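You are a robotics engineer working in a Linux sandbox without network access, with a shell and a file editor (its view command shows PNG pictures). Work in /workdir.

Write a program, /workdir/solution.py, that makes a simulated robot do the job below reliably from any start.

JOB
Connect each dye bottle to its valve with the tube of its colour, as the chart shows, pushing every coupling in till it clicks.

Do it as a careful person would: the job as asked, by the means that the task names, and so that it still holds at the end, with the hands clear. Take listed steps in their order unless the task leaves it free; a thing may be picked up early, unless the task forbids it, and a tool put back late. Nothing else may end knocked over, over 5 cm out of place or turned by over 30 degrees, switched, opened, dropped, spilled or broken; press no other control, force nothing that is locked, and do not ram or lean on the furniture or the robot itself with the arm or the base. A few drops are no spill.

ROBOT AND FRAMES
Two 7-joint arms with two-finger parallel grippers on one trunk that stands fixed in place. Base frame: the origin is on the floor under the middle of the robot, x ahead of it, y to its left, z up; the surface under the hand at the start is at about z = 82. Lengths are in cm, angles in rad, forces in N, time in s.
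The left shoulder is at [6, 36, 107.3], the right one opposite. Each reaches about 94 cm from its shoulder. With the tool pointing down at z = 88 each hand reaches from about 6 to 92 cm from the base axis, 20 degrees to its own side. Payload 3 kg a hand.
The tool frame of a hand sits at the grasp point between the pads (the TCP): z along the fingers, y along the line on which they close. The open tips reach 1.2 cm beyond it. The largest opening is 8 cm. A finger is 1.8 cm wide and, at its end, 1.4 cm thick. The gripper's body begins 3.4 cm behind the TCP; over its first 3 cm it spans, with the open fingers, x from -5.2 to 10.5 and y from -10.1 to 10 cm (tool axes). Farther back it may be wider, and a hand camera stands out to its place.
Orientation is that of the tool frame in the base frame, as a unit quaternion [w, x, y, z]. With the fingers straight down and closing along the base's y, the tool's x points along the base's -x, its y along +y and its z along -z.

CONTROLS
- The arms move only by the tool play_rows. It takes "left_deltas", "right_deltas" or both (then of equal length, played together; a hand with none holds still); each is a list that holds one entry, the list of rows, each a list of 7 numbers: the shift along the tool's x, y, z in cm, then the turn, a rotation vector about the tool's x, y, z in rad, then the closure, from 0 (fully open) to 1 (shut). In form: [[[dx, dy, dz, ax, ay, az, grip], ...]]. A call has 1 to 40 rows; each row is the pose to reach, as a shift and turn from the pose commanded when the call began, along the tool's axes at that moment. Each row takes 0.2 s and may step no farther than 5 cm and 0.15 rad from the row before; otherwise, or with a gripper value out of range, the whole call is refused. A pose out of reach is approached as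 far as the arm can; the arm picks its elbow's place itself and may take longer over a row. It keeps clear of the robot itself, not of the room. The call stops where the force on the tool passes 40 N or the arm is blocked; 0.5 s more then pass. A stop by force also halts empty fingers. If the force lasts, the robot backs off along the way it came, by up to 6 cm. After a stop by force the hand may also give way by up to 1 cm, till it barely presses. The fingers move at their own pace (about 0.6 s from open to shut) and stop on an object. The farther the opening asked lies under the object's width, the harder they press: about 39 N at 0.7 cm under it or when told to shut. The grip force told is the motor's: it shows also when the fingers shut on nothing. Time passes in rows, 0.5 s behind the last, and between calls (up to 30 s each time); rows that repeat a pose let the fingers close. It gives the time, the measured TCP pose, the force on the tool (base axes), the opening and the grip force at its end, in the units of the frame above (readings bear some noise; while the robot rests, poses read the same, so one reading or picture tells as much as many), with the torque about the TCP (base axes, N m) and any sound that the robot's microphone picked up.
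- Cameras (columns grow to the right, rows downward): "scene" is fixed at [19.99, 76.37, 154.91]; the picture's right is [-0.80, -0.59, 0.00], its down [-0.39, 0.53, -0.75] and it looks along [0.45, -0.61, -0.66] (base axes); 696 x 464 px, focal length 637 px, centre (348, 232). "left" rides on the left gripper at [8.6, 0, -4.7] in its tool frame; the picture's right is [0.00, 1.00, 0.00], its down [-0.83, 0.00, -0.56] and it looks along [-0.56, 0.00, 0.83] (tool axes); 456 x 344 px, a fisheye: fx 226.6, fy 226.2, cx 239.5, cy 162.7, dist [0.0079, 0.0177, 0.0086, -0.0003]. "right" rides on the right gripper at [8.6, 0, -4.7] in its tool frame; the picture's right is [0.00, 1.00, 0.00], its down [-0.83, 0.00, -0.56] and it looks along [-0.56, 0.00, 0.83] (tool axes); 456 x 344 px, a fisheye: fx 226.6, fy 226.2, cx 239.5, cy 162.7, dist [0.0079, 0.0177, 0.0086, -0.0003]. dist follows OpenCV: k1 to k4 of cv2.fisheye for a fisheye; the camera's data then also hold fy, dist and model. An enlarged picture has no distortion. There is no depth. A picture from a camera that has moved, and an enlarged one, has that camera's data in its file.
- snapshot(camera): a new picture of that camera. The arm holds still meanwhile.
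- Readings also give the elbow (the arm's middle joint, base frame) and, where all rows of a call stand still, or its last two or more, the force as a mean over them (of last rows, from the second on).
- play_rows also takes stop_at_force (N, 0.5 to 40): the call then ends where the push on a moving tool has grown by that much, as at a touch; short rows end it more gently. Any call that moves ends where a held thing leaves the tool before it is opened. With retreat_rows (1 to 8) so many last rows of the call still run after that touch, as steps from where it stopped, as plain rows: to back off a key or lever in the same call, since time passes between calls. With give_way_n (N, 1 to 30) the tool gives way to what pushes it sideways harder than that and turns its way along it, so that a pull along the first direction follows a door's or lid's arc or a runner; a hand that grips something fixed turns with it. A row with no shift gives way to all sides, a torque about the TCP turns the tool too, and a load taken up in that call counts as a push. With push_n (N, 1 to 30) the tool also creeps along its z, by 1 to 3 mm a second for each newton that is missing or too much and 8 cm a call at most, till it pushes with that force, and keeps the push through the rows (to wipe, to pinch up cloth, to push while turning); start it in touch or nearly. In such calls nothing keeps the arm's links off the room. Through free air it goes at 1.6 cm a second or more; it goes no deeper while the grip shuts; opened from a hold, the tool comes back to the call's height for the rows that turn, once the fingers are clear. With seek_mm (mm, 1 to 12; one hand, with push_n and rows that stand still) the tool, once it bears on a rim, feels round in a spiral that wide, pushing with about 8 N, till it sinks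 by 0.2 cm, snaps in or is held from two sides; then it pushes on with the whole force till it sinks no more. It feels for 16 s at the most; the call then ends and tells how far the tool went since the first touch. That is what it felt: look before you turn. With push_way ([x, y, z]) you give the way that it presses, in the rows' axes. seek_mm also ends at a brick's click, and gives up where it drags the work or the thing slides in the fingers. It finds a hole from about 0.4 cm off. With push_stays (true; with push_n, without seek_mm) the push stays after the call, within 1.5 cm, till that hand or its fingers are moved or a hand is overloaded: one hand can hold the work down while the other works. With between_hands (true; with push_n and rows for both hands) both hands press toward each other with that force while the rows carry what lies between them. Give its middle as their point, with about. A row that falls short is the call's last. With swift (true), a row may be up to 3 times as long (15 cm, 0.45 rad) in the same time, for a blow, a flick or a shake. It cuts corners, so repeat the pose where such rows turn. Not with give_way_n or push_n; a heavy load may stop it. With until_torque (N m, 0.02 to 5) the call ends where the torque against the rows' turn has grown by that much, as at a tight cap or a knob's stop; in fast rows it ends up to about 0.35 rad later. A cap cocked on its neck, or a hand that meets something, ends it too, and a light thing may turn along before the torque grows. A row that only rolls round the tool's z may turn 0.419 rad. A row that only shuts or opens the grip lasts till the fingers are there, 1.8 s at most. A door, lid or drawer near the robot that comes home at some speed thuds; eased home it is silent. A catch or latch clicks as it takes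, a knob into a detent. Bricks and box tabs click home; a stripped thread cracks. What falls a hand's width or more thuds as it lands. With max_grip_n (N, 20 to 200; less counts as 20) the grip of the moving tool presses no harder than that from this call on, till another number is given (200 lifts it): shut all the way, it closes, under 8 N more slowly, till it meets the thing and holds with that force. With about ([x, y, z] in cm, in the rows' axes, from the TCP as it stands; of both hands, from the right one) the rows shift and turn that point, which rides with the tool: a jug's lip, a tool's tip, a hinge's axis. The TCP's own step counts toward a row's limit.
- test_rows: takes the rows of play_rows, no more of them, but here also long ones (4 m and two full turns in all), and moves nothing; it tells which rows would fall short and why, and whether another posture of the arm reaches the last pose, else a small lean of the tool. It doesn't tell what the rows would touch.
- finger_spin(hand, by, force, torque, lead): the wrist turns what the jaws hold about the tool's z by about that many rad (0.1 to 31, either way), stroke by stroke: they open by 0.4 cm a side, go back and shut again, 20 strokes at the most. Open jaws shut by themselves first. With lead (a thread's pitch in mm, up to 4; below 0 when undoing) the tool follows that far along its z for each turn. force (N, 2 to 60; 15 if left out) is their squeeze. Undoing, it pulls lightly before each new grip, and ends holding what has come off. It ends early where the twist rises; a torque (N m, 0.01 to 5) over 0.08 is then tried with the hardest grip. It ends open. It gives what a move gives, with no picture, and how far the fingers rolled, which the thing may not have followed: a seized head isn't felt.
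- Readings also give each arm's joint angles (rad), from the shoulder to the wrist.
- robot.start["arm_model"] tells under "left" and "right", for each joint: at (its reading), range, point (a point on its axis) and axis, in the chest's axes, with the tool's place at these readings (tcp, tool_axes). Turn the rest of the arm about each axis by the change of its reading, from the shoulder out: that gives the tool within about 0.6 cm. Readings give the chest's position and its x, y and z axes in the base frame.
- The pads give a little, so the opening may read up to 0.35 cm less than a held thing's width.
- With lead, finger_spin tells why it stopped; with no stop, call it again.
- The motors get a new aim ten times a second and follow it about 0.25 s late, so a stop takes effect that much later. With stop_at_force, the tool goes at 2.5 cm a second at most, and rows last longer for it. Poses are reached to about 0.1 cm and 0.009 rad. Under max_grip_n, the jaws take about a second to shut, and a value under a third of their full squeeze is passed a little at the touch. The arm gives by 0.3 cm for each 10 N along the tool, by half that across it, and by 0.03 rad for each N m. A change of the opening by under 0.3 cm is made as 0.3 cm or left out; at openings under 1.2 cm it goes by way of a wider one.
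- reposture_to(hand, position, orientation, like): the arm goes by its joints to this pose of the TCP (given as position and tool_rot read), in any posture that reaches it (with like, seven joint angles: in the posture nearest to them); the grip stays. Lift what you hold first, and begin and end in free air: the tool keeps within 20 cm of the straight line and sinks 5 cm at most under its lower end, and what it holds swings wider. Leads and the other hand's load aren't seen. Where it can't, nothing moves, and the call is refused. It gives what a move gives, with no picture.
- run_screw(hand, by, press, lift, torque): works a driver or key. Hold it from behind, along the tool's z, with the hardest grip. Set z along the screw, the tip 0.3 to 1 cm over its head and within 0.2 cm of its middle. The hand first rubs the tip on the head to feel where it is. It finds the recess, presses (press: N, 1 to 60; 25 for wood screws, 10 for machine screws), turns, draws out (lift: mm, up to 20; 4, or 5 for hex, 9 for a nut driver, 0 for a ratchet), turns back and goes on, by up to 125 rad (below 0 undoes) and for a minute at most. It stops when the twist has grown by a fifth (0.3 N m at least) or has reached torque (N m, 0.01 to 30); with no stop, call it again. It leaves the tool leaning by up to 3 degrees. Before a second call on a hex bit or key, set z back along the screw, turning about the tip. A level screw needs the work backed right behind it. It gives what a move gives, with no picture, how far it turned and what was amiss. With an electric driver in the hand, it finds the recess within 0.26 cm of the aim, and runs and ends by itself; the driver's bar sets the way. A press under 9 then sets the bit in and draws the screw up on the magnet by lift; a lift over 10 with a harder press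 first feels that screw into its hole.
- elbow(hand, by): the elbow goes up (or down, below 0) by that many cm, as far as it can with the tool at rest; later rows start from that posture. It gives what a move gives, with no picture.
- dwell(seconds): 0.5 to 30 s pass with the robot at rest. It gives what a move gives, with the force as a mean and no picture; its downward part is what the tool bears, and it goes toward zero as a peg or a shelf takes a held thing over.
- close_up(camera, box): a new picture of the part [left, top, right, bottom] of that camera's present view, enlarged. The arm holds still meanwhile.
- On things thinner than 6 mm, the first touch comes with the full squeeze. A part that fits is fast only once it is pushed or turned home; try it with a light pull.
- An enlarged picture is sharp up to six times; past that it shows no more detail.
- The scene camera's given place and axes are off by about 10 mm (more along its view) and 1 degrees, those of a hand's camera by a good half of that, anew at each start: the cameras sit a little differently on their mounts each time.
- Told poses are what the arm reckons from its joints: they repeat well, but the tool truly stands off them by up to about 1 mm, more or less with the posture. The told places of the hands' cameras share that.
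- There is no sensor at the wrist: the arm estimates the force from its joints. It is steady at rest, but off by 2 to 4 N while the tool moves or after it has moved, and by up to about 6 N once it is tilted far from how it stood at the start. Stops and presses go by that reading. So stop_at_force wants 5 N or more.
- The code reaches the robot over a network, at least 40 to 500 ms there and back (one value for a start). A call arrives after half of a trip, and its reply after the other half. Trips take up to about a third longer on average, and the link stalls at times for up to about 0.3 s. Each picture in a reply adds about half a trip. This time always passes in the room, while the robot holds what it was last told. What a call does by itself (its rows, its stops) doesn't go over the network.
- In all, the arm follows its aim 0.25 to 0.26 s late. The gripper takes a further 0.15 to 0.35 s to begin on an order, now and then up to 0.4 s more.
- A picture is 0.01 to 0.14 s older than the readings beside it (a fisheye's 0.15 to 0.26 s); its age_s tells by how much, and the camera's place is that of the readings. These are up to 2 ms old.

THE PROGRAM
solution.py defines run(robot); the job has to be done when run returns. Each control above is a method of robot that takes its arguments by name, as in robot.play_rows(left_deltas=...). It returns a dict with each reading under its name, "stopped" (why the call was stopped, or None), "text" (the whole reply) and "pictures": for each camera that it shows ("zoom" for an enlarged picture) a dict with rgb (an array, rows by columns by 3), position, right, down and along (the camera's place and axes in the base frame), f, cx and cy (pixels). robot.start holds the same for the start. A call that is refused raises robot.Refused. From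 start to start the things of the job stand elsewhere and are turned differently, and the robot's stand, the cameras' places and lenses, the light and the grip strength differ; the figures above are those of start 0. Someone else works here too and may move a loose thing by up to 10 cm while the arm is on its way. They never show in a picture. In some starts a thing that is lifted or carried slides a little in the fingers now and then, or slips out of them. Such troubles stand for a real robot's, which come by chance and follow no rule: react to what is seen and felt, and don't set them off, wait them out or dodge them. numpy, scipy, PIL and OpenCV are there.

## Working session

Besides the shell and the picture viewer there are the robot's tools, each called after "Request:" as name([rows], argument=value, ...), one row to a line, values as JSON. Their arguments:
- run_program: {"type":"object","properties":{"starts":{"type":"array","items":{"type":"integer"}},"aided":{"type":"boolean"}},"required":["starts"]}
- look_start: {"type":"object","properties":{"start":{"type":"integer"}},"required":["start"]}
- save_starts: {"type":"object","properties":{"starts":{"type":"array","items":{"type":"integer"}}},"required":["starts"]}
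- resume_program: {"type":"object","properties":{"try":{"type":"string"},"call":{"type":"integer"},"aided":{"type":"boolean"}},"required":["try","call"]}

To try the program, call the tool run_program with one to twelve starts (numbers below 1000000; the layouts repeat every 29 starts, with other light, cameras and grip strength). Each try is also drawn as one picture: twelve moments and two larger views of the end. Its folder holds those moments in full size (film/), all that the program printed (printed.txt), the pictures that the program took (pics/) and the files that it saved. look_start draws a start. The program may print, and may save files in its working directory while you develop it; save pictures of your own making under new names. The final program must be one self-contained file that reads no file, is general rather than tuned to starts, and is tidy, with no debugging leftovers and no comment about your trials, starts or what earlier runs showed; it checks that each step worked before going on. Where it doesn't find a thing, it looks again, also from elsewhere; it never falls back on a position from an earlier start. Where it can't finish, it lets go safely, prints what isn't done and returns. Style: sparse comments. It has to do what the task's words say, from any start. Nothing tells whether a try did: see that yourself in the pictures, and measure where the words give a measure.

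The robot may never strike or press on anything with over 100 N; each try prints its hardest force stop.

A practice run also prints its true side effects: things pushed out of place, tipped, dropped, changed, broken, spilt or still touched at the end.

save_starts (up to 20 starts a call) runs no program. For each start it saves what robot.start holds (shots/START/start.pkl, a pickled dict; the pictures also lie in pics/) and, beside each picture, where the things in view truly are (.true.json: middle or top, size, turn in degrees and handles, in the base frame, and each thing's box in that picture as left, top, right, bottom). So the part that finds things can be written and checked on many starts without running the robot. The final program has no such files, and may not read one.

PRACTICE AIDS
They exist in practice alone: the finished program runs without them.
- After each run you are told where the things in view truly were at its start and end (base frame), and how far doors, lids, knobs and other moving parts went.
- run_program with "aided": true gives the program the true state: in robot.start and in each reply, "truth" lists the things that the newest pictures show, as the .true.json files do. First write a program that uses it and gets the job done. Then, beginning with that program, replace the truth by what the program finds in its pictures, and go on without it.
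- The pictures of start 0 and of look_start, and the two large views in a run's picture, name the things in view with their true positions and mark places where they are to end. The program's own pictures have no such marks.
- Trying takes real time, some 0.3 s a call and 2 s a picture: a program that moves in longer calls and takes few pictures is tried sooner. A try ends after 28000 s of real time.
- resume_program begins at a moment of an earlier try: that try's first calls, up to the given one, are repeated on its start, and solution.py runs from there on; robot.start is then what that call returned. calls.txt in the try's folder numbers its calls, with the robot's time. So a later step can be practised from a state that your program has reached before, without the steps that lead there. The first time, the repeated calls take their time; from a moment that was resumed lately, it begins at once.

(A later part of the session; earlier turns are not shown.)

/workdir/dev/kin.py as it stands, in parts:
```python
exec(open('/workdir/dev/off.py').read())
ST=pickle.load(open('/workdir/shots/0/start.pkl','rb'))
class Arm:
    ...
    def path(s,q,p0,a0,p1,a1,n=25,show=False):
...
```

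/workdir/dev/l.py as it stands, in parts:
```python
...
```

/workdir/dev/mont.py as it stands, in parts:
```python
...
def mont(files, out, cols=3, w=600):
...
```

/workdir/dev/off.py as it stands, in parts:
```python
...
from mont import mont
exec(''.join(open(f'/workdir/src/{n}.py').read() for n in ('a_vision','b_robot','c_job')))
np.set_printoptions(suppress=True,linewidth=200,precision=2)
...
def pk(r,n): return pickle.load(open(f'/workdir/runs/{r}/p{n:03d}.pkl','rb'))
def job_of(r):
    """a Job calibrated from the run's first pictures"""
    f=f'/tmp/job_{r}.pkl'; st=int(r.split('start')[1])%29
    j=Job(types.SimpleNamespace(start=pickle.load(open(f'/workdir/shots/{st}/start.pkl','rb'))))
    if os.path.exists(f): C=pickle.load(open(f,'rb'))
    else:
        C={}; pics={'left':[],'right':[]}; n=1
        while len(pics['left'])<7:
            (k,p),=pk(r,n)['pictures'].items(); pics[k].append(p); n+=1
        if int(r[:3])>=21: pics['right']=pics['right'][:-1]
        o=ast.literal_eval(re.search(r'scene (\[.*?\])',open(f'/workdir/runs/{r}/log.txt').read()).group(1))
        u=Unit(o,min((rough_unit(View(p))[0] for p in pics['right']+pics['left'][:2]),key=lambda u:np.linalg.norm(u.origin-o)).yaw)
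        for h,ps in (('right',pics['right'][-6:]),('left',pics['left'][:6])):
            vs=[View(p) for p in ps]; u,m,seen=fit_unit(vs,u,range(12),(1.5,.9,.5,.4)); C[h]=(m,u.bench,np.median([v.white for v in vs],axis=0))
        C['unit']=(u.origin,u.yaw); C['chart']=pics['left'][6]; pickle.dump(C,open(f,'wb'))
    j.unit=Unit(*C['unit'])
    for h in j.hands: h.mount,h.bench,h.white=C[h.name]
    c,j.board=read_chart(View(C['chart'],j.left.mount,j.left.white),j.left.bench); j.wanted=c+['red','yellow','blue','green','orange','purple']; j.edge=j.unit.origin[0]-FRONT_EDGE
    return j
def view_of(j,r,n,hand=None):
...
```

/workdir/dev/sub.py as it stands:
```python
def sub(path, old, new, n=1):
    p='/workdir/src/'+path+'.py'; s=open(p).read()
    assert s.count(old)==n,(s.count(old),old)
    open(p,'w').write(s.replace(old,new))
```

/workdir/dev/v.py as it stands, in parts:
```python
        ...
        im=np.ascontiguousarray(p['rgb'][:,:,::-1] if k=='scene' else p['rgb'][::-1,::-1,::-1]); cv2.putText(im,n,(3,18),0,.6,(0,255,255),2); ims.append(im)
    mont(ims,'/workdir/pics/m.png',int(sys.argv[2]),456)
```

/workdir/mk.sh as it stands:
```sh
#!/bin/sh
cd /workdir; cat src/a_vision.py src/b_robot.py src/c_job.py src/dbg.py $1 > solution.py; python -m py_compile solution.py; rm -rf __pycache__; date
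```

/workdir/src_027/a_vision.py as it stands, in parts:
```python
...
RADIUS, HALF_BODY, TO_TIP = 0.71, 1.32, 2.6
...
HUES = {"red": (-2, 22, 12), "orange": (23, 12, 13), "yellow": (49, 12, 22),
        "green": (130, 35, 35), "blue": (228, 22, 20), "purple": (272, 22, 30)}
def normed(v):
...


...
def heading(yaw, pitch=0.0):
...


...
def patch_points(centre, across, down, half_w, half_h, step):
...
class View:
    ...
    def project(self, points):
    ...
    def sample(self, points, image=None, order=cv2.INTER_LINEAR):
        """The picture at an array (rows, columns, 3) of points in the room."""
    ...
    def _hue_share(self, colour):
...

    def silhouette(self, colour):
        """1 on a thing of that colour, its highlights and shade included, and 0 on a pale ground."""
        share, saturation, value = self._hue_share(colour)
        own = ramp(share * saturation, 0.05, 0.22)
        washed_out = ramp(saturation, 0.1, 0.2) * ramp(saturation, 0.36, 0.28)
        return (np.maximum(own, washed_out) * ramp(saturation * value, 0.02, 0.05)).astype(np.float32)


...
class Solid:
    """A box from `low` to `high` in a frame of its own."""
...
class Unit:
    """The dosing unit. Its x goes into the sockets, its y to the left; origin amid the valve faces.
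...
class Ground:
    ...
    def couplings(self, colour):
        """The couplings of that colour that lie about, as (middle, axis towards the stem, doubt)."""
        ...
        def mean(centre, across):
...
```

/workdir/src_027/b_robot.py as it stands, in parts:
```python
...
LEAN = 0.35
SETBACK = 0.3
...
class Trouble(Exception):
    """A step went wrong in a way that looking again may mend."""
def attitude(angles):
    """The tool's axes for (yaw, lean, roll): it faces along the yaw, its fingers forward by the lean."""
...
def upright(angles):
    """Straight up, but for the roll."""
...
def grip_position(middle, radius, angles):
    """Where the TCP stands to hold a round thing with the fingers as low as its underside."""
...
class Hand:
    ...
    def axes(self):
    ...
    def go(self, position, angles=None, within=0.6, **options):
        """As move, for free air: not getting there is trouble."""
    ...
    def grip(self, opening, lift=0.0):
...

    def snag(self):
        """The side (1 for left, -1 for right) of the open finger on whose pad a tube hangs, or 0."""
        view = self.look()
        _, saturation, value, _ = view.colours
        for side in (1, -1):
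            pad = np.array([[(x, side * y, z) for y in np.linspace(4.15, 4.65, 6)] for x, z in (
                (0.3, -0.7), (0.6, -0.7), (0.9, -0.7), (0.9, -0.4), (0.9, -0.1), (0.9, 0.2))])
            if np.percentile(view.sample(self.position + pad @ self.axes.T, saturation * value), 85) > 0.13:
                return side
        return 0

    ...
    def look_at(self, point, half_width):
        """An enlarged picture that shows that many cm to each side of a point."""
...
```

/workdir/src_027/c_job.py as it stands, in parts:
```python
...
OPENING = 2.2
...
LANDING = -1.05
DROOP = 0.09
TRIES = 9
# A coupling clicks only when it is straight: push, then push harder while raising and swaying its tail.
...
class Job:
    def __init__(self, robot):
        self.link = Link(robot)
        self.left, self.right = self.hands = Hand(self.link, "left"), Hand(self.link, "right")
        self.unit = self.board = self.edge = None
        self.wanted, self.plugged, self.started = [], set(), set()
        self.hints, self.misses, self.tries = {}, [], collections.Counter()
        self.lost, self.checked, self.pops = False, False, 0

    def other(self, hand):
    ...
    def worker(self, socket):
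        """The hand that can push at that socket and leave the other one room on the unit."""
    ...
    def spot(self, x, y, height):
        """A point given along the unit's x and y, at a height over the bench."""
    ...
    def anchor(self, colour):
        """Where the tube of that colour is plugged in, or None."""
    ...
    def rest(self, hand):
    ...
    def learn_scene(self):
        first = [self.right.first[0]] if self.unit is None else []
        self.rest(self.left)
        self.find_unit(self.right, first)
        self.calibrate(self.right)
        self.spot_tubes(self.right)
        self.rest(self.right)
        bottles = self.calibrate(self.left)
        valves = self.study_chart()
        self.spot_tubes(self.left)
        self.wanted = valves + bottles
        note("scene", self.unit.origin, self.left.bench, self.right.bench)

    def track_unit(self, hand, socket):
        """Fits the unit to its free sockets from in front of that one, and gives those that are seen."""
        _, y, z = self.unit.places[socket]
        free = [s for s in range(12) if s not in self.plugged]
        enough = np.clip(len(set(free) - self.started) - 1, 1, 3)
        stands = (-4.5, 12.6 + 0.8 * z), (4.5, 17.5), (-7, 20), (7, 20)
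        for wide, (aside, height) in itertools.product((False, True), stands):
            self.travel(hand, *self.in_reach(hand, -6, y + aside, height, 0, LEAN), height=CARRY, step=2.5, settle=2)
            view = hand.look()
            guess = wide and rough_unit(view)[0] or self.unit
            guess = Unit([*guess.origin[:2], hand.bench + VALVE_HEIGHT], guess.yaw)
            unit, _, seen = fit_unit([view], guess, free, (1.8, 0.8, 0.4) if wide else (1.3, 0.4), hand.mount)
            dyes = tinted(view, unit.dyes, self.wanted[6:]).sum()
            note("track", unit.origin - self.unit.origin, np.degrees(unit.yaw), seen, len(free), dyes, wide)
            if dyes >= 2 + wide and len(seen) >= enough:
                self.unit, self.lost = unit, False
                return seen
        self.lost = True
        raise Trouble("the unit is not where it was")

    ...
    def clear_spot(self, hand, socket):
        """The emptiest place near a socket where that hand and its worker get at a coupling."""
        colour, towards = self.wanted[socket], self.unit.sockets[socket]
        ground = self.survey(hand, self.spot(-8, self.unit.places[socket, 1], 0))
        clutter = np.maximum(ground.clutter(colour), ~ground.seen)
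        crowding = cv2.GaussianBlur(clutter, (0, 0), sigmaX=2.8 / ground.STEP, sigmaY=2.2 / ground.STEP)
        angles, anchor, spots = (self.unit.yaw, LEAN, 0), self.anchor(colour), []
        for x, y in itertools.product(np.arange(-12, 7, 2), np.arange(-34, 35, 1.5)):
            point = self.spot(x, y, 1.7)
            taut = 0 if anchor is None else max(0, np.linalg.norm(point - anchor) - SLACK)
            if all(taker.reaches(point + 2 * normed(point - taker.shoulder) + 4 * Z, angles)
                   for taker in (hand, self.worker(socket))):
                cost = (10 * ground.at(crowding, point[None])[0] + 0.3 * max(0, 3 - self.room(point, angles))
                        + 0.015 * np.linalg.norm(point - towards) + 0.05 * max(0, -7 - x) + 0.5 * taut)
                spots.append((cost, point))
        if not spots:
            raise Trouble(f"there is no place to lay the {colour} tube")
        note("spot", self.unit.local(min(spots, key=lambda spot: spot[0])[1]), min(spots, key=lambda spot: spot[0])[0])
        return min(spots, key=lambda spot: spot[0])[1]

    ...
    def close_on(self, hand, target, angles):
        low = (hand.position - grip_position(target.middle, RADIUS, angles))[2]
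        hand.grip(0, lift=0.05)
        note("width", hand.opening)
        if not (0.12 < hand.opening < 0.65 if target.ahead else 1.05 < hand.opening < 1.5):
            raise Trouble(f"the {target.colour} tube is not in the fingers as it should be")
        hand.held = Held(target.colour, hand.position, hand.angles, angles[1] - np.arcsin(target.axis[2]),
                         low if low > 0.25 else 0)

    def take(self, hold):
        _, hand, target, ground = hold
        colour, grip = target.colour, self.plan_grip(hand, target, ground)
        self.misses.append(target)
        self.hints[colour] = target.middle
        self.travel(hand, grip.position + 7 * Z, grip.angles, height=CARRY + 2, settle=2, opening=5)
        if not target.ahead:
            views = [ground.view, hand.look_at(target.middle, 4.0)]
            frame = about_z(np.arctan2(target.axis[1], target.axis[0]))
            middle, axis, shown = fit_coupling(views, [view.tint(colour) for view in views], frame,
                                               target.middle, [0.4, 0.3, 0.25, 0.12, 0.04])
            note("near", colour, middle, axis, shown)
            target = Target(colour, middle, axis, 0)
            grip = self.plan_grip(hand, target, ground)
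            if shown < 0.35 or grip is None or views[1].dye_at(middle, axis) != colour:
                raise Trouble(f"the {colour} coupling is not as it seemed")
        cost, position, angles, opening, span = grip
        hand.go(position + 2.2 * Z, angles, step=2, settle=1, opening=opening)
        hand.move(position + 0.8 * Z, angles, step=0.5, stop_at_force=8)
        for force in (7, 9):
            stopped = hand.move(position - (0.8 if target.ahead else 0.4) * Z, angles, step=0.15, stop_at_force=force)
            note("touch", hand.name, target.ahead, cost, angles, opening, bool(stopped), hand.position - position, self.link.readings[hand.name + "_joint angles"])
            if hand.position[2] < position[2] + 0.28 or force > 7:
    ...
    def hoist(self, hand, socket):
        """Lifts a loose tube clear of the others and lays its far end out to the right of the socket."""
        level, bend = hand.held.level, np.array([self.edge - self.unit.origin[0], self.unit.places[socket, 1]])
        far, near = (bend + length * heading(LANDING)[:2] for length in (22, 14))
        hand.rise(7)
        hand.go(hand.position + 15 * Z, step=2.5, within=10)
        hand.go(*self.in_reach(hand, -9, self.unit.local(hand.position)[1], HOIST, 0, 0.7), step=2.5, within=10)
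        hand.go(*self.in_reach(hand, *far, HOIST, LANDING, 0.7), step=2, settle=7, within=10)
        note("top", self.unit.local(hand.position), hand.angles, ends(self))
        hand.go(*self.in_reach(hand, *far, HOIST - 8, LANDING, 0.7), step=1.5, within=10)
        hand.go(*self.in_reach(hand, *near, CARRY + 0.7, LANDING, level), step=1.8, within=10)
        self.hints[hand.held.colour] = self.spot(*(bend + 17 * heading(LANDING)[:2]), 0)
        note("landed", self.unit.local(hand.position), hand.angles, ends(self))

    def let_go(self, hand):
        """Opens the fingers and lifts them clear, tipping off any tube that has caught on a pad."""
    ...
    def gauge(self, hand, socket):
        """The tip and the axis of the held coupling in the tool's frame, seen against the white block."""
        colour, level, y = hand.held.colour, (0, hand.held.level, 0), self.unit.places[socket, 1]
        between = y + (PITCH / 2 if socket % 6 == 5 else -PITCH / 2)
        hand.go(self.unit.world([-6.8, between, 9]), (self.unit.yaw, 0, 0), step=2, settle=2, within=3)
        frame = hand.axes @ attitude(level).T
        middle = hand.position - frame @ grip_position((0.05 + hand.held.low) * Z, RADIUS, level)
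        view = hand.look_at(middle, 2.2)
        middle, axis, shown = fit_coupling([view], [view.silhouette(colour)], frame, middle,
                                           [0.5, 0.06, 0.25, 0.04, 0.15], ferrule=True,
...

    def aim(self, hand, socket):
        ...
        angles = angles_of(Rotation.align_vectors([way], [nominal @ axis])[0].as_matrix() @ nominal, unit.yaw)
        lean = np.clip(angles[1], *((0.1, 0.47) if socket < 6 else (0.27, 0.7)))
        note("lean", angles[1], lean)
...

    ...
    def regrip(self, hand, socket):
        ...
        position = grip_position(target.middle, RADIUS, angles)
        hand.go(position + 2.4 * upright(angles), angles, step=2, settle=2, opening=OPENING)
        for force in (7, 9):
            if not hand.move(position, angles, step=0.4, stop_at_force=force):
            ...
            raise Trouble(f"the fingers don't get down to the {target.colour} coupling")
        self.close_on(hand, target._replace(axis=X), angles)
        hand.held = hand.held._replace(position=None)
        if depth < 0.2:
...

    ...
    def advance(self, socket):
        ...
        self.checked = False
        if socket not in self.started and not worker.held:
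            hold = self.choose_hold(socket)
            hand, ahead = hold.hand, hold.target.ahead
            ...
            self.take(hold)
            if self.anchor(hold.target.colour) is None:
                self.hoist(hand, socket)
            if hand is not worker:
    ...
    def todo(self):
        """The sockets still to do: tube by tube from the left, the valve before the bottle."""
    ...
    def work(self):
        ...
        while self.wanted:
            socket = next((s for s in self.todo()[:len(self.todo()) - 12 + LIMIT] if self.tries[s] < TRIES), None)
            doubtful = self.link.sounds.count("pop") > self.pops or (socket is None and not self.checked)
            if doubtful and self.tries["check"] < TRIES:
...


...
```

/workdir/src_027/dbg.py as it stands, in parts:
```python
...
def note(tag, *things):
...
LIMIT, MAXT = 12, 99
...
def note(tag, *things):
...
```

```bash
cd /workdir && cat > /tmp/t44.py <<'EOF'
exec(open('/workdir/dev/off.py').read())
def crossed(v,colour,middle,axis):
    left=normed(np.cross(Z,axis))
    top=patch_points(middle+RADIUS*np.cross(axis,left)-SETBACK*axis,axis,left,0.9,0.25,0.05)
    hue,s,val=(v.sample(top,c,cv2.INTER_NEAREST) for c in v.colours[:3])
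    off=np.abs((hue-HUES[colour][0]+180)%360-180)
    return ((off>20)&(s>0.5)&(val>0.08)&(val<0.8)).mean(),top
out=[]
for r in sorted(glob.glob('/workdir/runs/02[67]_*')):
    r=os.path.basename(r); j=job_of(r)
    for l in open(f'/workdir/runs/{r}/log.txt'):
        m=re.match(r'#\d+ p(\d+) t\d+ gauge (\w+) (\[.*?\]) (\[.*?\]) ([\d.]+) (\[.*?\])',l)
        if m and float(m.group(5))>0.5:
            v,h=view_of(j,r,int(m.group(1))); ax=normed(np.array(eval(m.group(4))))
            c,top=crossed(v,m.group(2),np.array(eval(m.group(3)))+(0.3-eval(m.group(6))[0])*ax,ax)
            out.append((round(float(c),2),r,int(m.group(1)),m.group(2),v.project(top[[0,0,-1,-1],[0,-1,-1,0]])))
out.sort(key=lambda o:-o[0]); print(len(out),[o[:4] for o in out[:12]])
ims=[]
for c,r,n,col,q in out[:8]:
    im=np.ascontiguousarray(pk(r,n)['pictures']['zoom']['rgb'][:,:,::-1]); cv2.polylines(im,[q.round().astype(np.int32)],True,(255,255,255),1); ims.append(np.ascontiguousarray(im[::-1,::-1]))
mont(ims,'/workdir/pics/m.png',4,340)
EOF
python /tmp/t44.py
```

```text
285 [(0.29, '027_start75', 50, 'red'), (0.25, '027_start69', 57, 'red'), (0.0, '026_start31', 19, 'yellow'), (0.0, '026_start31', 24, 'yellow'), (0.0, '026_start31', 29, 'green'), (0.0, '026_start31', 37, 'green'), (0.0, '026_start31', 42, 'red'), (0.0, '026_start31', 50, 'red'), (0.0, '026_start31', 55, 'purple'), (0.0, '026_start31', 60, 'purple'), (0.0, '026_start31', 66, 'blue'), (0.0, '026_start31', 74, 'blue')]
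```

View /workdir/pics/m.png

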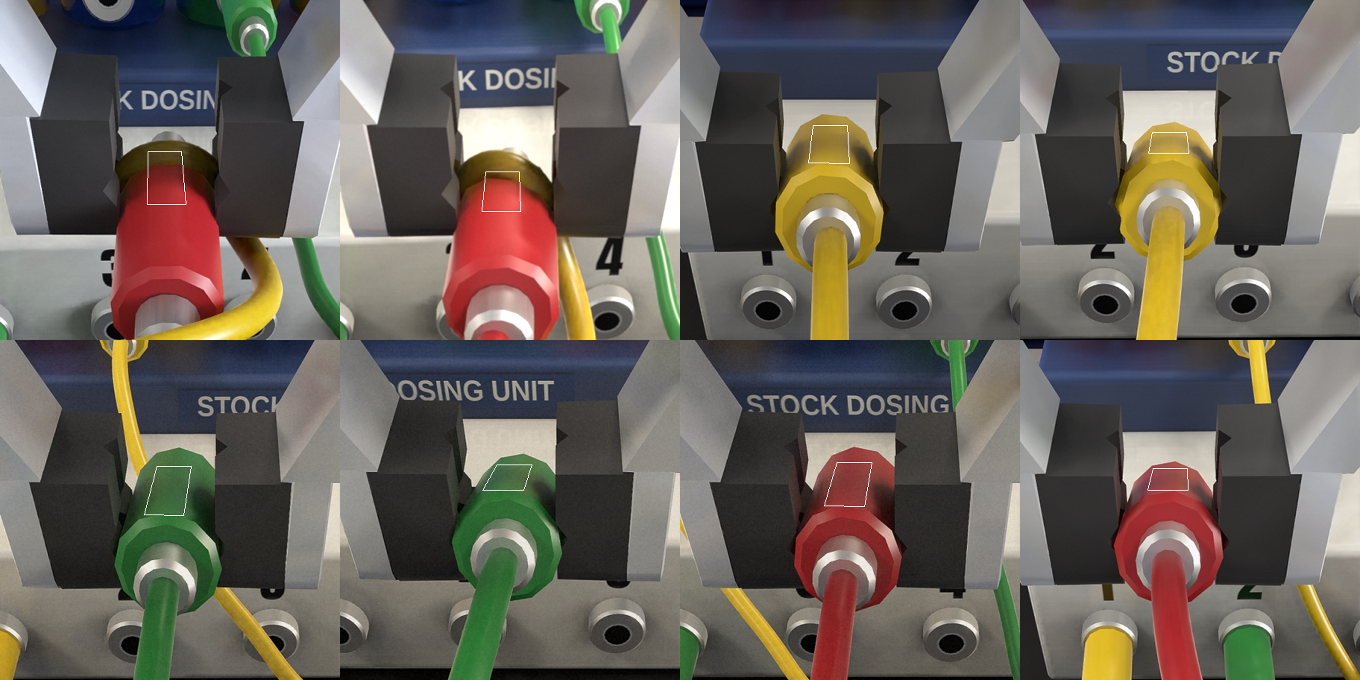

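```bash
cd /workdir && cat > /tmp/e1.py <<'EOF'
exec(open('/workdir/dev/sub.py').read())
sub('a_vision','''    def silhouette(self, colour):''','''    def crossed(self, colour, middle, frame):
        """Whether a tube of another colour lies over the coupling that is held there."""
        top = patch_points(middle + frame @ [-0.3, 0, RADIUS], frame[:, 0], frame[:, 1], 0.9, 0.25, 0.05)
        share, hue, saturation, value = (self.sample(top, image.astype(np.float32), cv2.INTER_NEAREST)
                                         for image in (self._hue_share(colour)[0], *self.colours[:3]))
        foreign = (share < 0.5) & (np.abs((hue - HUES[colour][0] + 180) % 360 - 180) > 20)
        note("crossed", float((foreign & (saturation > 0.5) & (value > 0.08) & (value < 0.8)).mean()))
        return (foreign & (saturation > 0.5) & (value > 0.08) & (value < 0.8)).mean() > 0.1

    def silhouette(self, colour):''')
sub('b_robot','''    def snag(self):''','''    def held_pose(self):
        """Where the held coupling should be: its middle, and a frame whose x is its axis."""
        level = (0, self.held.level, 0)
        frame = self.axes @ attitude(level).T
        return self.position - frame @ grip_position((0.05 + self.held.low) * Z, RADIUS, level), frame

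    def snag(self):''')
sub('c_job','''        colour, level, y = hand.held.colour, (0, hand.held.level, 0), self.unit.places[socket, 1]
''','''        colour, y = hand.held.colour, self.unit.places[socket, 1]
''')
sub('c_job','''        frame = hand.axes @ attitude(level).T
        middle = hand.position - frame @ grip_position((0.05 + hand.held.low) * Z, RADIUS, level)
''','''        middle, frame = hand.held_pose()
''')
sub('c_job','''                         low if low > 0.25 else 0)
''','''                         low if low > 0.25 else 0)
        middle, frame = hand.held_pose()
        if not target.ahead and self.pinches[target.colour] < 4:
            if hand.look_at(middle, 2.2).crossed(target.colour, middle, frame):
                self.pinches[target.colour] += 1
                self.let_go(hand)
                raise Trouble(f"another tube is pinched with the {target.colour} coupling")
''')
sub('c_job','''        self.wanted, self.plugged, self.started = [], set(), set()
        self.hints, self.misses, self.tries = {}, [], collections.Counter()
''','''        self.wanted, self.plugged, self.started, self.hoisted = [], set(), set(), set()
        self.hints, self.misses = {}, []
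        self.tries, self.pinches = collections.Counter(), collections.Counter()
''')
sub('c_job','''        hand.go(position + 2.4 * upright(angles), angles, step=2, settle=2, opening=OPENING)
''','''        if pinches := self.pinches[target.colour]:
            # Another tube arches over the coupling: brush it aside with the shut fingers.
            over, aside = position + 1.75 * upright(angles), 4 * (-1) ** pinches * self.unit.axes[:, 1]
            hand.go(over + aside + 7 * Z, angles, step=1.5, settle=3, opening=0)
            hand.go(over + aside, angles, step=1.5)
            hand.go(over, angles, step=0.7)
            hand.grip(OPENING)
        else:
            hand.go(position + 2.4 * upright(angles), angles, step=2, settle=2, opening=OPENING)
''')
sub('c_job','''        self.close_on(hand, target._replace(axis=X), angles)
''','''        self.close_on(hand, target._replace(axis=X), angles)
''')
sub('c_job','''        angles, anchor, spots = (self.unit.yaw, LEAN, 0), self.anchor(colour), []
''','''        angles, anchor, spots = (self.unit.yaw, LEAN, 0), self.anchor(colour), []
        shunned = [middle for middle, _, _ in ground.couplings(colour)]
        shunned += [miss.middle for miss in self.misses if miss.colour == colour][-3:]
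''')
sub('c_job',''' + 0.05 * max(0, -7 - x) + 0.5 * taut)
''',''' + 0.05 * max(0, -7 - x) + 0.5 * taut
                        + 0.15 * sum(max(0, 6 - np.linalg.norm(point - place)) for place in shunned))
''')
sub('c_job','((0.1, 0.47) if socket < 6','((0.03, 0.47) if socket < 6')
sub('c_job','''        self.hints[hand.held.colour] = self.spot(*(bend + 17 * heading(LANDING)[:2]), 0)
''','''        self.hints[hand.held.colour] = self.spot(*(bend + 17 * heading(LANDING)[:2]), 0)
        self.hoisted.add(hand.held.colour)
''')
sub('c_job','''            if self.anchor(hold.target.colour) is None:
''','''            if hold.target.colour not in self.hoisted:
''')
sub('c_job','''        if socket not in self.started and not worker.held:
''','''        if socket not in self.started:
            if self.tries[socket] > 1:
                self.track_unit(worker, socket)
''')
sub('c_job','''        self.rest(self.left)
        for y in (6.3''','''        self.rest(self.left)
        if self.todo():
            self.track_unit(hand, min(self.todo(), key=lambda socket: self.unit.places[socket, 1]))
        for y in (6.3''')
sub('c_job','''            socket = next((s for s in self.todo()[:len(self.todo()) - 12 + LIMIT] if self.tries[s] < TRIES), None)
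''','''            socket = min((s for s in self.todo() if self.tries[s] < 2 * TRIES),
                         key=lambda s: self.tries[s] // TRIES, default=None)
''')
sub('c_job','TRIES = 9','TRIES = 7')
sub('c_job','''            if shown < 0.35 or grip is None''','''            if shown < 0.35 + 0.1 * min(hold.doubt, 1.6) or grip is None''')
EOF
sed -i '$ d' /tmp/e1.py; python /tmp/e1.py; grep -n "doubt" src/c_job.py; grep -h " seen " runs/026_start33/log.txt | cut -c1-150 | head -30
```

```text
145:            ends = [middle for middle, _, doubt in ground.couplings(colour) if doubt < 0.5]
246:        for middle, axis, doubt in ground.couplings(colour):
248:            ends.append((doubt + 1.5 * curls, Target(colour, middle, axis, 0)))
249:            note("seen", colour, middle, axis, self.unit.local(middle), doubt, bool(curls), [g and round(float(g.cost), 2) for h in self.hands for g in [self.plan_grip(h, ends[-1][1], ground)]])
254:        for (doubt, end), (point, way) in itertools.product(ends, ground.stretches(colour)):
258:                behind.append((3.2 + 2 * doubt + 0.06 * ahead, Target(colour, point, way, ahead)))
667:            doubtful = self.link.sounds.count("pop") > self.pops or (socket is None and not self.checked)
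668:            if doubtful and self.tries["check"] < TRIES:
#38 p16 t67 seen yellow [66.36, 4.5, 83.18] [1.0, -0.02, -0.0] [2.11, 17.48, -1.59] 0.0 True [3.57, 3.57] TRUE ([66.5, 4.6, 83.2], -2.0, 0)
#38 p16 t67 seen yellow [66.56, 8.52, 83.28] [1.0, 0.0, 0.0] [2.29, 21.51, -1.49] 0.12 False [3.26, 3.26] TRUE ([66.6, 8.6, 83.2], -2.0, 0)
#92 p24 t190 seen yellow [60.6, 5.61, 83.45] [0.98, 0.2, -0.0] [-4.04, 18.46, -1.31] 0.0 True [3.03, 3.03] TRUE ([60.8, 5.6, 83.2], 9.0, 0)
#92 p24 t190 seen yellow [52.39, -14.71, 82.87] [0.34, -0.93, -0.09] [-11.91, -1.99, -1.89] 1.11 True [1.67, 1.67] TRUE ([52.0, -15.1, 82.7], -68.0, 0
#108 p26 t225 seen yellow [60.69, 5.43, 83.47] [0.99, 0.1, 0.02] [-3.96, 18.29, -1.29] 0.35 False [4.07, 4.07] TRUE ([60.8, 5.5, 83.2], 10.0, 0)
#151 p31 t329 seen yellow [53.4, -17.7, 82.96] [0.55, -0.83, -0.05] [-10.89, -4.95, -1.81] 1.38 False [3.45, 3.45] TRUE ([53.1, -18.2, 82.7], -57.0, 0
#154 p32 t338 seen yellow [52.71, -18.03, 83.1] [0.48, -0.88, 0.05] [-11.57, -5.3, -1.66] 0.0 False [0.0, 0.0] TRUE ([53.1, -18.2, 82.7], -57.0, 0)
#158 p33 t348 seen yellow [66.9, 12.9, 83.12] [1.0, 0.08, 0.01] [2.05, 25.89, -1.65] 0.1 False [7.49, 7.49] TRUE ([63.9, -2.4, 84.6], -2.0, 0)
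#158 p33 t348 seen yellow [53.47, -17.69, 82.91] [0.58, -0.81, -0.08] [-10.82, -4.94, -1.86] 1.72 False [3.68, 3.68] TRUE ([53.1, -18.2, 82.7], -57.0,
#160 p34 t352 seen yellow [53.39, -17.71, 82.97] [0.55, -0.84, -0.03] [-10.9, -4.96, -1.79] 1.39 False [2.44, 2.44] TRUE ([53.1, -18.2, 82.7], -57.0, 
#240 p41 t549 seen green [75.82, -46.6, 82.91] [1.0, -0.0, -0.02] [12.51, -33.26, -1.86] 0.0 False [None, 0.0] TRUE ([75.9, -46.5, 83.2], 0.0, 0)
#240 p41 t549 seen green [75.78, -50.63, 82.94] [1.0, 0.0, -0.01] [12.63, -37.28, -1.82] 0.0 True [None, 0.0] TRUE ([75.9, -50.5, 83.2], 0.0, 0)
#302 p49 t696 seen green [52.3, -22.04, 83.04] [0.5, -0.86, -0.01] [-12.02, -9.71, -1.73] 0.0 False [0.0, 0.0] TRUE ([52.6, -22.2, 82.7], -60.0, 0)
#340 p54 t783 seen red [75.76, -38.59, 82.98] [1.0, -0.01, -0.0] [12.2, -25.22, -1.62] 0.0 False [None, 0.0] TRUE ([75.9, -38.5, 83.2], 0.0, 0)
#340 p54 t783 seen red [75.73, -42.61, 82.99] [1.0, -0.01, -0.0] [12.34, -29.24, -1.62] 0.0 True [None, 0.0] TRUE ([75.9, -42.5, 83.2], 0.0, 0)
#402 p62 t928 seen red [51.37, -25.05, 83.06] [0.48, -0.88, -0.03] [-12.76, -12.77, -1.71] 0.0 False [0.0, 0.0] TRUE ([51.7, -25.2, 82.7], -62.0, 0)
#457 p70 t1055 seen purple [75.7, -30.55, 83.0] [1.0, -0.02, -0.01] [11.74, -17.21, -1.77] 0.0 False [None, None]
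#457 p70 t1055 seen purple [75.75, -34.54, 82.95] [1.0, 0.01, -0.02] [11.97, -21.19, -1.81] 0.0 True [None, 1.46]
#503 p75 t1159 seen purple [54.45, -25.33, 83.08] [0.09, -1.0, 0.05] [-9.56, -12.87, -1.52] 0.0 False [0.34, 0.34]
#503 p75 t1159 seen purple [52.12, -14.85, 82.96] [0.86, -0.52, -0.02] [-12.36, -2.51, -1.64] 1.08 False [0.24, 0.24]
#541 p80 t1254 seen blue [66.98, 24.59, 83.18] [1.0, -0.02, -0.0] [0.67, 37.5, -1.43] 0.0 False [0.0, None] TRUE ([67.1, 24.6, 83.2], -2.0, 0)
#541 p80 t1254 seen blue [66.85, 20.6, 83.18] [1.0, -0.03, -0.0] [0.72, 33.51, -1.42] 0.0 True [0.02, 0.16] TRUE ([67.0, 20.6, 83.2], -2.0, 0)
#607 p90 t1405 seen blue [52.11, -33.47, 83.07] [0.58, -0.82, -0.03] [-11.61, -21.12, -1.53] 0.0 False [0.0, 0.0] TRUE ([52.5, -33.6, 82.7], -55.0, 0)
#661 p98 t1534 seen orange [66.56, 16.36, 83.11] [1.0, -0.02, 0.02] [0.55, 29.27, -1.66] 0.0 False [0.0, 0.0] TRUE ([66.8, 16.4, 83.2], -1.0, 0)
#661 p98 t1534 seen orange [66.45, 12.37, 83.09] [1.0, -0.03, 0.0] [0.62, 25.27, -1.67] 0.0 True [0.0, 0.0] TRUE ([66.7, 12.4, 83.2], -1.0, 0)
#705 p103 t1640 seen orange [51.29, -37.45, 83.09] [0.55, -0.84, -0.03] [-12.35, -25.03, -1.52] 0.0 False [None, 0.0] TRUE ([51.7, -37.6, 82.7], -59.0
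#803 p113 t1880 seen orange [70.63, -39.25, 83.02] [0.94, -0.34, 0.0] [6.13, -26.1, -1.59] 0.0 False [None, 0.0] TRUE ([70.8, -39.3, 83.2], -20.0, 0)
```

```bash
cd /workdir && cat > /tmp/e2.py <<'EOF'
exec(open('/workdir/dev/sub.py').read())
sub('c_job','''            if self.tries[socket] > 1:
                self.track_unit(worker, socket)
''','''            if self.tries[socket] > 1:
                self.rest(self.other(worker))
                self.track_unit(worker, socket)
''')
sub('c_job','''        enough = np.clip(len(set(free) - self.started) - 1, 1, 3)
''','''        enough = (0, 1, 1, 2, 3)[min(len(set(free) - self.started), 4)]
''')
EOF
python /tmp/e2.py; cat src/x6.py; head -5 runs/027_start69/calls.txt; sed -n '284,300p' runs/027_start69/calls.txt | cut -c1-120; python dev/l.py 027_start69 . 280 298 150 | grep -v reply; python dev/l.py 027_start75 . 262 282 150 | grep -v reply
```

```text
LIMIT, MAXT = 2, 0
def wig(hand, way, force, rows, ry, rz, up=0.0, **o):
    t = np.arange(1, rows + 1) / rows
    side = np.cross(Z, way)
    off = np.minimum(1, 1.6 * np.sin(np.pi * t))[:, None] * (rz * np.cos(4 * np.pi * t)[:, None] * Z + ry * np.sin(4 * np.pi * t)[:, None] * side) + up * Z
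    rr = [[*(p @ hand.axes), 0, 0, 0] for p in off] + [[*(up * Z @ hand.axes), 0, 0, 0]] * 2
    return hand.play(rr, push_n=force, push_way=[*map(float, way @ hand.axes)], **o)
def set_in(self, hand, socket, mouth, angles):
    way, left = self.unit.axes[:, 0], self.unit.axes[:, 1]
    k = 0
    if self.tries[("x", socket)] == 0:
      self.tries[("x", socket)] = 1
      for dy, dz in ((0.04, 0), (0.04, 0.13), (0.16, 0), (-0.08, 0), (0.04, -0.13)):
        k += 1
        for v in np.roll([0, 1, 2], k):
            m = mouth + dy * left + dz * Z
            hand.go(m - 0.7 * way, angles, step=0.4, settle=2)
            hand.move(m + 1.2 * way, angles, step=0.08, stop_at_force=6)
            heard = len(self.link.sounds)
            wig(hand, way, 10, 16, 0.22, 0.18)
            d0 = (hand.position - mouth) @ way
            note("wig", socket, d0, hand.held.colour, hand.position)
            if d0 > 0.05:
                if v == 0: hand.move(hand.position + 1.3 * way, step=0.06, stop_at_force=26)
                if v == 1: wig(hand, way, 15, 16, 0.12, 0.15)
                if v == 2: wig(hand, way, 19, 16, 0.12, 0.15)
            note("EXP", socket, int(v), dy, dz, d0, (hand.position - mouth) @ self.unit.axes, hand.angles - angles, self.link.readings[hand.name + "_contact_force"], self.link.sounds[heard:], hand.held.colour, hand.position)
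            here = mouth + ((hand.position - mouth) @ way) * way + 0.04 * left
            hand.move(here - 0.35 * way, angles, step=0.15, settle=1)
            hand.move(mouth - 0.7 * way + 0.04 * left, angles, step=0.12)
            note("out", self.link.sounds[heard:], hand.held.colour, hand.position)
    raise Trouble("end") if socket >= 6 else Next()
class Next(Exception): pass
def set_in2(self, hand, socket, mouth, angles):
    try:
        set_in(self, hand, socket, mouth, angles)
    except Next:
        way = self.unit.axes[:, 0]
        hand.move(mouth + 1.2 * way, angles, step=0.08, stop_at_force=6)
        wig(hand, way, 10, 16, 0.22, 0.18)
        self.started.add(socket)
        self.pops = 999
        return True
    except Trouble:
        raise RuntimeError("done")
Job.set_in = set_in2
Job.check = lambda self: setattr(self, "checked", True)
1 2.7 s play_rows
2 5.5 s play_rows
3 5.7 s snapshot
4 8.1 s play_rows
5 8.3 s snapshot
284 538.9 s play_rows
285 542.5 s play_rows
286 544.9 s play_rows
287 545.0 s snapshot
288 546.3 s play_rows
289 549.8 s play_rows
290 551.9 s reposture_to
291 557.5 s play_rows
292 557.7 s snapshot
293 559.5 s play_rows
294 559.7 s close_up
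295 561.6 s play_rows
296 563.8 s play_rows
297 564.9 s play_rows
298 567.2 s play_rows
299 569.9 s reposture_to
300 574.4 s play_rows
#280 p52 t530 in True [.08,.05,.02] [-4.6,-1.2,.6] red [46.44,-5.85,85.33] TRUE ([47.3,-5.8,84.6],-1,0)
#281 p52 t535 pressed [.58,.03,.05] [-7.5,.5,0] red [46.94,-5.87,85.36] TRUE ([47.8,-5.8,84.6],-1,1)
#290 p53 t552 posture right [-.843,-.469,.255,2.473,.278,.972,-.745] [-.072,-.506,-.447,2.475,-.145,.955,-.414] [-.01,-.02,.03]
#292 p54 t558 track [.04,.16,.18] -1 [3,4,5,8,10,11] 8 5 False
#294 p55 t560 inside 2 red [47.29,-5.79,84.84] [1,-.01,.01] 1 [.58,-.02,.09] TRUE ([47.8,-5.9,84.5],0,-2)
#298 p55 t567 width 1.32
#263 p45 t510 aim [.02,.24,0] red [55.79,3.88,85.29] socket [59.36,4.05,84.5] [.335,.55,.354,1.986,-.677,.527,1.182] TRUE ([56.8,3.9,84.5],1,-1)
#264 p45 t514 in True [.07,.03,.04] [-2.3,0,-1.9] red [56.45,3.92,85.34] TRUE ([57.4,3.9,84.6],1,-1)
#265 p45 t518 pressed [.52,.02,.04] [-8.8,-2.6,-.1] red [56.9,3.92,85.34] TRUE ([57.9,3.9,84.6],1,-1)
#266 p45 t522 pressed [.56,.03,.03] [-8.7,-1,-1.7] red [56.94,3.93,85.33] TRUE ([57.9,3.9,84.6],1,-1)
#276 p47 t544 track [.11,-.04,.2] 1.32 [3,4,5,8,10,11] 8 5 False
#278 p48 t546 inside 2 red [57.5,3.99,84.78] [1,.03,.03] 1 [.63,.02,.08] TRUE ([57.9,3.9,84.5],1,-2)
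#282 p48 t553 width 1.34
```

```bash
cd /workdir && cat > dev/resume.py <<'EOF'
exec(open('/workdir/dev/off.py').read())
# resume.py RUN plugged started limit maxt [extra]
r=sys.argv[1]; j=job_of(r); plugged=eval(sys.argv[2]); started=eval(sys.argv[3])
L=lambda a:np.asarray(a).tolist()
open('/workdir/src/x8.py','w').write(f'''
LIMIT, MAXT = {sys.argv[4]}, {sys.argv[5]}
_init = Job.__init__
def init(self, robot):
    pictures = {{n: robot.snapshot(camera=n)["pictures"][n] for n in ("left", "right")}}
    start = dict(robot.start); start.update(robot.dwell(seconds=0.5)); start["pictures"] = pictures
    class R:
        def __getattr__(self, k): return start if k == "start" else getattr(robot, k)
    _init(self, R())
    self.unit, self.edge, self.wanted = Unit({L(j.unit.origin)}, {j.unit.yaw}), {j.edge}, {j.wanted}
    self.board = Solid(*map(np.array, {[L(j.board.origin),L(j.board.axes),L(j.board.low),L(j.board.high)]}))
    for hand, (m, b, w) in zip(self.hands, {[(L(h.mount),float(h.bench),L(h.white)) for h in j.hands]}):
        hand.mount, hand.bench, hand.white = np.array(m), b, np.array(w, np.float32)
    self.plugged, self.started = set({plugged}), set({started})
    self.hoisted = {{self.wanted[s] for s in self.plugged | self.started}}
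    {sys.argv[6] if len(sys.argv)>6 else 'pass'}
Job.__init__ = init
_todo = Job.todo
Job.todo = lambda self: _todo(self)[:len(_todo(self)) - 12 + LIMIT]
''')
EOF
python dev/resume.py 027_start69 "[0,7,1,9]" "[2]" 5 4 && ./mk.sh src/x8.py
```

```text
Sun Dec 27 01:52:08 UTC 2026
```

Request:
resume_program(try="027_start69", call=290, aided=true)

```text
start 69: the program ran to its end; ended at 662 s after 63 calls; force stops 1, the hardest at 40 N; side effects: none; picture: runs/028_start69/film.png
truly, at the start (base frame, cm): red tube middle [43.6, -41.0, 82.8]; red coupling middle [53.4, -36.9, 83.2], turned -78.0 degrees; red coupling middle [54.2, -40.8, 83.2], turned -78.0 degrees; yellow tube middle [43.1, 11.4, 82.8]; yellow coupling middle [53.6, 13.5, 83.2], turned -90.0 degrees; yellow coupling middle [53.6, 9.5, 83.2], turned -90.0 degrees; blue tube middle [43.0, 27.5, 82.8]; blue coupling middle [53.6, 29.5, 83.2], turned -90.0 degrees; blue coupling middle [53.6, 25.5, 83.2], turned -90.0 degrees; green tube middle [45.2, -48.8, 82.8]; green coupling middle [55.0, -44.7, 83.2], turned -78.0 degrees; green coupling middle [55.8, -48.6, 83.2], turned -78.0 degrees; orange tube middle [43.1, 19.4, 82.8]; orange coupling middle [53.6, 21.5, 83.2], turned -90.0 degrees; orange coupling middle [53.6, 17.5, 83.2], turned -90.0 degrees; purple tube middle [42.0, -33.2, 82.8]
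truly, at the end (base frame, cm): red tube middle [35.1, -7.5, 82.8]; red coupling middle [48.4, -5.8, 84.6], turned -91.0 degrees; red coupling middle [37.0, -20.0, 82.7], turned -149.0 degrees; yellow tube middle [46.3, -1.8, 85.5]; yellow coupling middle [56.8, -1.8, 90.8], turned 89.0 degrees; yellow coupling middle [48.6, 2.6, 84.6], turned 89.0 degrees; blue tube middle [43.1, 27.5, 82.8]; blue coupling middle [53.6, 29.5, 83.2], turned -90.0 degrees; blue coupling middle [53.6, 25.5, 83.2], turned -90.0 degrees; green tube middle [44.1, -8.9, 85.2]; green coupling middle [48.5, -1.6, 84.6], turned -91.0 degrees; green coupling middle [56.7, -10.2, 90.8], turned -91.0 degrees; orange tube middle [43.1, 19.5, 82.8]; orange coupling middle [53.6, 21.5, 83.2], turned -90.0 degrees; orange coupling middle [53.6, 17.5, 83.2], turned -90.0 degrees; purple tube middle [42.0, -33.3, 82.8]
Trying again: another tube is pinched with the red coupling
time 661.7 troubles 1 1 snaps 0 pops
```

```bash
cd /workdir; python dev/l.py 028_start69 . 0 100 170; ls runs/028_start69/*.pkl
```

```text
#2 p1 t560 track [.15,.08,0] -1.02 [3,4,5,8,10,11] 8 5 False
#4 p2 t562 inside 2 red [47.25,-5.79,84.85] [1,0,.02] 1 [.51,.01,.11] TRUE ([47.8,-5.9,84.5],0,-2)
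#8 p2 t569 width 1.32
#9 p3 t569 crossed .38
#14 p4 t580 TROUBLE another tube is pinched with the red coupling red(-12,-12,.6,-59) red(-2,2,2.3,0) [[-.023,.29,.819,2.236,-.62,.529,1.262],[-.073,-.506,-.447,2.475,-.1
#17 p4 t586 posture left [-.304,-.661,.12,2.634,.141,.97,-.276] [-.056,-.661,-.103,2.637,-.045,.963,-.124] [-.02,0,-.01]
#19 p5 t591 track [-.01,.01,0] -1 [3,4,5,8,10,11] 8 5 False
#21 p6 t593 inside 2 red [47.12,-5.76,84.81] [1,-.01,.05] 1 [.39,.02,.07] TRUE ([47.7,-5.8,84.4],0,-5)
#27 p6 t605 width 1.29
#28 p7 t605 crossed 0
#29 p7 t608 posture right [-.073,-.506,-.447,2.475,-.145,.955,-.415] [1.04,-1.504,-1.011,2.363,-1.18,1.712,.34] [.05,0,-.01]
#33 p7 t618 hold [.04,.04,.04] [2.9,-1.7,26.7] [1.644,-1.45,-1.883,2.562,-1.977,.471,-.529]
#34 p7 t620 push 21 False [] [.17,-.02,.05] [-20.4,4.4,1.8] red [46.86,-5.71,85.55] TRUE ([47.8,-5.8,84.5],-1,-4)
#35 p7 t622 reply l heard: snap
#35 p7 t622 push 23 False ['snap'] [.82,0,.15] [-22.3,4.6,2.5] red [47.51,-5.7,85.65] TRUE ([48.5,-5.8,84.6],-1,-1)
#45 p8 t643 posture right [.744,-1.047,-1.025,2.409,-.859,1.304,.138] [-.084,-.503,-.435,2.477,-.134,.955,-.417] [-.02,.04,.01]
#45 p8 t643 PLUGGED 2 red(-12,-12,.6,-59)
#48 p8 t649 posture left [-.321,-.667,.134,2.639,.157,.972,-.283] [-.056,-.663,-.103,2.641,-.042,.963,-.12] [.02,-.02,.04]
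#51 p10 t653 inside 0 yellow [48.37,2.52,84.64] [1,-.02,0] .94 [1.5,-.08,.08] TRUE ([48.6,2.6,84.6],179,0)
#52 p11 t653 inside 1 green [48.26,-1.66,84.59] [1,-.03,-.02] .83 [1.46,-.06,.03] TRUE ([48.5,-1.6,84.6],-1,0)
#53 p12 t653 inside 2 red [48.18,-5.85,84.6] [1,-.01,-.03] .95 [1.45,-.05,.03] TRUE ([48.4,-5.8,84.6],-1,-1)
#54 p13 t653 inside 7 yellow [56.43,-1.84,90.88] [.99,-.03,.14] 1 [1.33,-.09,.12] TRUE ([56.8,-1.8,90.8],179,-1)
#57 p15 t657 inside 9 green [56.32,-10.28,90.83] [1,-.04,.07] .98 [1.37,-.13,.07] TRUE ([56.7,-10.2,90.8],-1,0)
#57 p15 t657 depths {0: 1.5,1: 1.46,2: 1.45,7: 1.33,9: 1.37} unseen set()
#59 p15 t662 posture right [-.131,-.483,-.391,2.471,-.094,.949,-.456] [-.099,-.49,-.419,2.473,-.119,.949,-.435] [.01,-.01,-.02]
runs/028_start69/p001.pkl
runs/028_start69/p002.pkl
runs/028_start69/p003.pkl
runs/028_start69/p004.pkl
runs/028_start69/p005.pkl
runs/028_start69/p006.pkl
runs/028_start69/p007.pkl
runs/028_start69/p008.pkl
runs/028_start69/p009.pkl
runs/028_start69/p010.pkl
runs/028_start69/p011.pkl
runs/028_start69/p012.pkl
runs/028_start69/p013.pkl
runs/028_start69/p014.pkl
runs/028_start69/p015.pkl
```

```bash
cd /workdir && grep -h "reply" runs/027_start69/log.txt | grep -v "heard\|has grown\|push on" | head -5 | cut -c1-220; grep -n "reposture" runs/027_start75/calls.txt | sed -n 1,30p | awk '$1+0>265 && $1+0<285'; python dev/resume.py 027_start75 "[0,7,1,9]" "[2]" 6 4 && ./mk.sh src/x8.py
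```

```text
#126 p32 t222    reply l stopped in row 8 (left hand): the force on the tool passed its limit at 40 N (the readings are from after the stop)
283:283 556.6 s reposture_to
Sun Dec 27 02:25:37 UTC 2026
```

Request:
resume_program(try="027_start75", call=274, aided=true)

```text
start 75: the program ran to its end; ended at 774 s after 122 calls; force stops 3, the hardest at 40 N; side effects: none; picture: runs/029_start75/film.png
truly, at the start (base frame, cm): red tube middle [62.4, -32.0, 82.8]; red coupling middle [73.0, -31.9, 83.2], turned -100.0 degrees; red coupling middle [72.3, -35.8, 83.2], turned -100.0 degrees; yellow tube middle [53.1, 21.4, 82.8]; yellow coupling middle [63.6, 23.5, 83.2], turned -90.0 degrees; yellow coupling middle [63.6, 19.5, 83.2], turned -90.0 degrees; blue tube middle [53.1, 37.5, 82.8]; blue coupling middle [63.6, 39.5, 83.2], turned -90.0 degrees; blue coupling middle [63.6, 35.5, 83.2], turned -90.0 degrees; green tube middle [60.9, -39.9, 82.8]; green coupling middle [71.6, -39.8, 83.2], turned -100.0 degrees; green coupling middle [70.9, -43.7, 83.2], turned -100.0 degrees; orange tube middle [53.1, 29.4, 82.8]; orange coupling middle [63.6, 31.5, 83.2], turned -90.0 degrees; orange coupling middle [63.6, 27.5, 83.2], turned -90.0 degrees; purple tube middle [63.7, -24.2, 82.8]
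truly, at the end (base frame, cm): red tube middle [54.7, 11.2, 88.0]; red coupling middle [58.7, 4.1, 84.6], turned -90.0 degrees; red coupling middle [67.0, 12.4, 90.8], turned -89.0 degrees; yellow tube middle [55.3, 7.7, 85.3]; yellow coupling middle [66.9, 8.3, 90.8], turned 90.0 degrees; yellow coupling middle [58.7, 12.5, 84.6], turned 90.0 degrees; blue tube middle [53.1, 37.6, 82.8]; blue coupling middle [63.6, 39.6, 83.2], turned -90.0 degrees; blue coupling middle [63.6, 35.6, 83.2], turned -90.0 degrees; green tube middle [54.3, 1.1, 85.3]; green coupling middle [58.7, 8.3, 84.6], turned -90.0 degrees; green coupling middle [67.0, -0.1, 90.8], turned -90.0 degrees; orange tube middle [53.1, 29.5, 82.8]; orange coupling middle [63.6, 31.6, 83.2], turned -90.0 degrees; orange coupling middle [63.5, 27.6, 83.2], turned -90.0 degrees; purple tube middle [63.8, -24.2, 82.8]
Trying again: the fingers don't get down to the red coupling
time 773.9 troubles 1 2 snaps 0 pops
```

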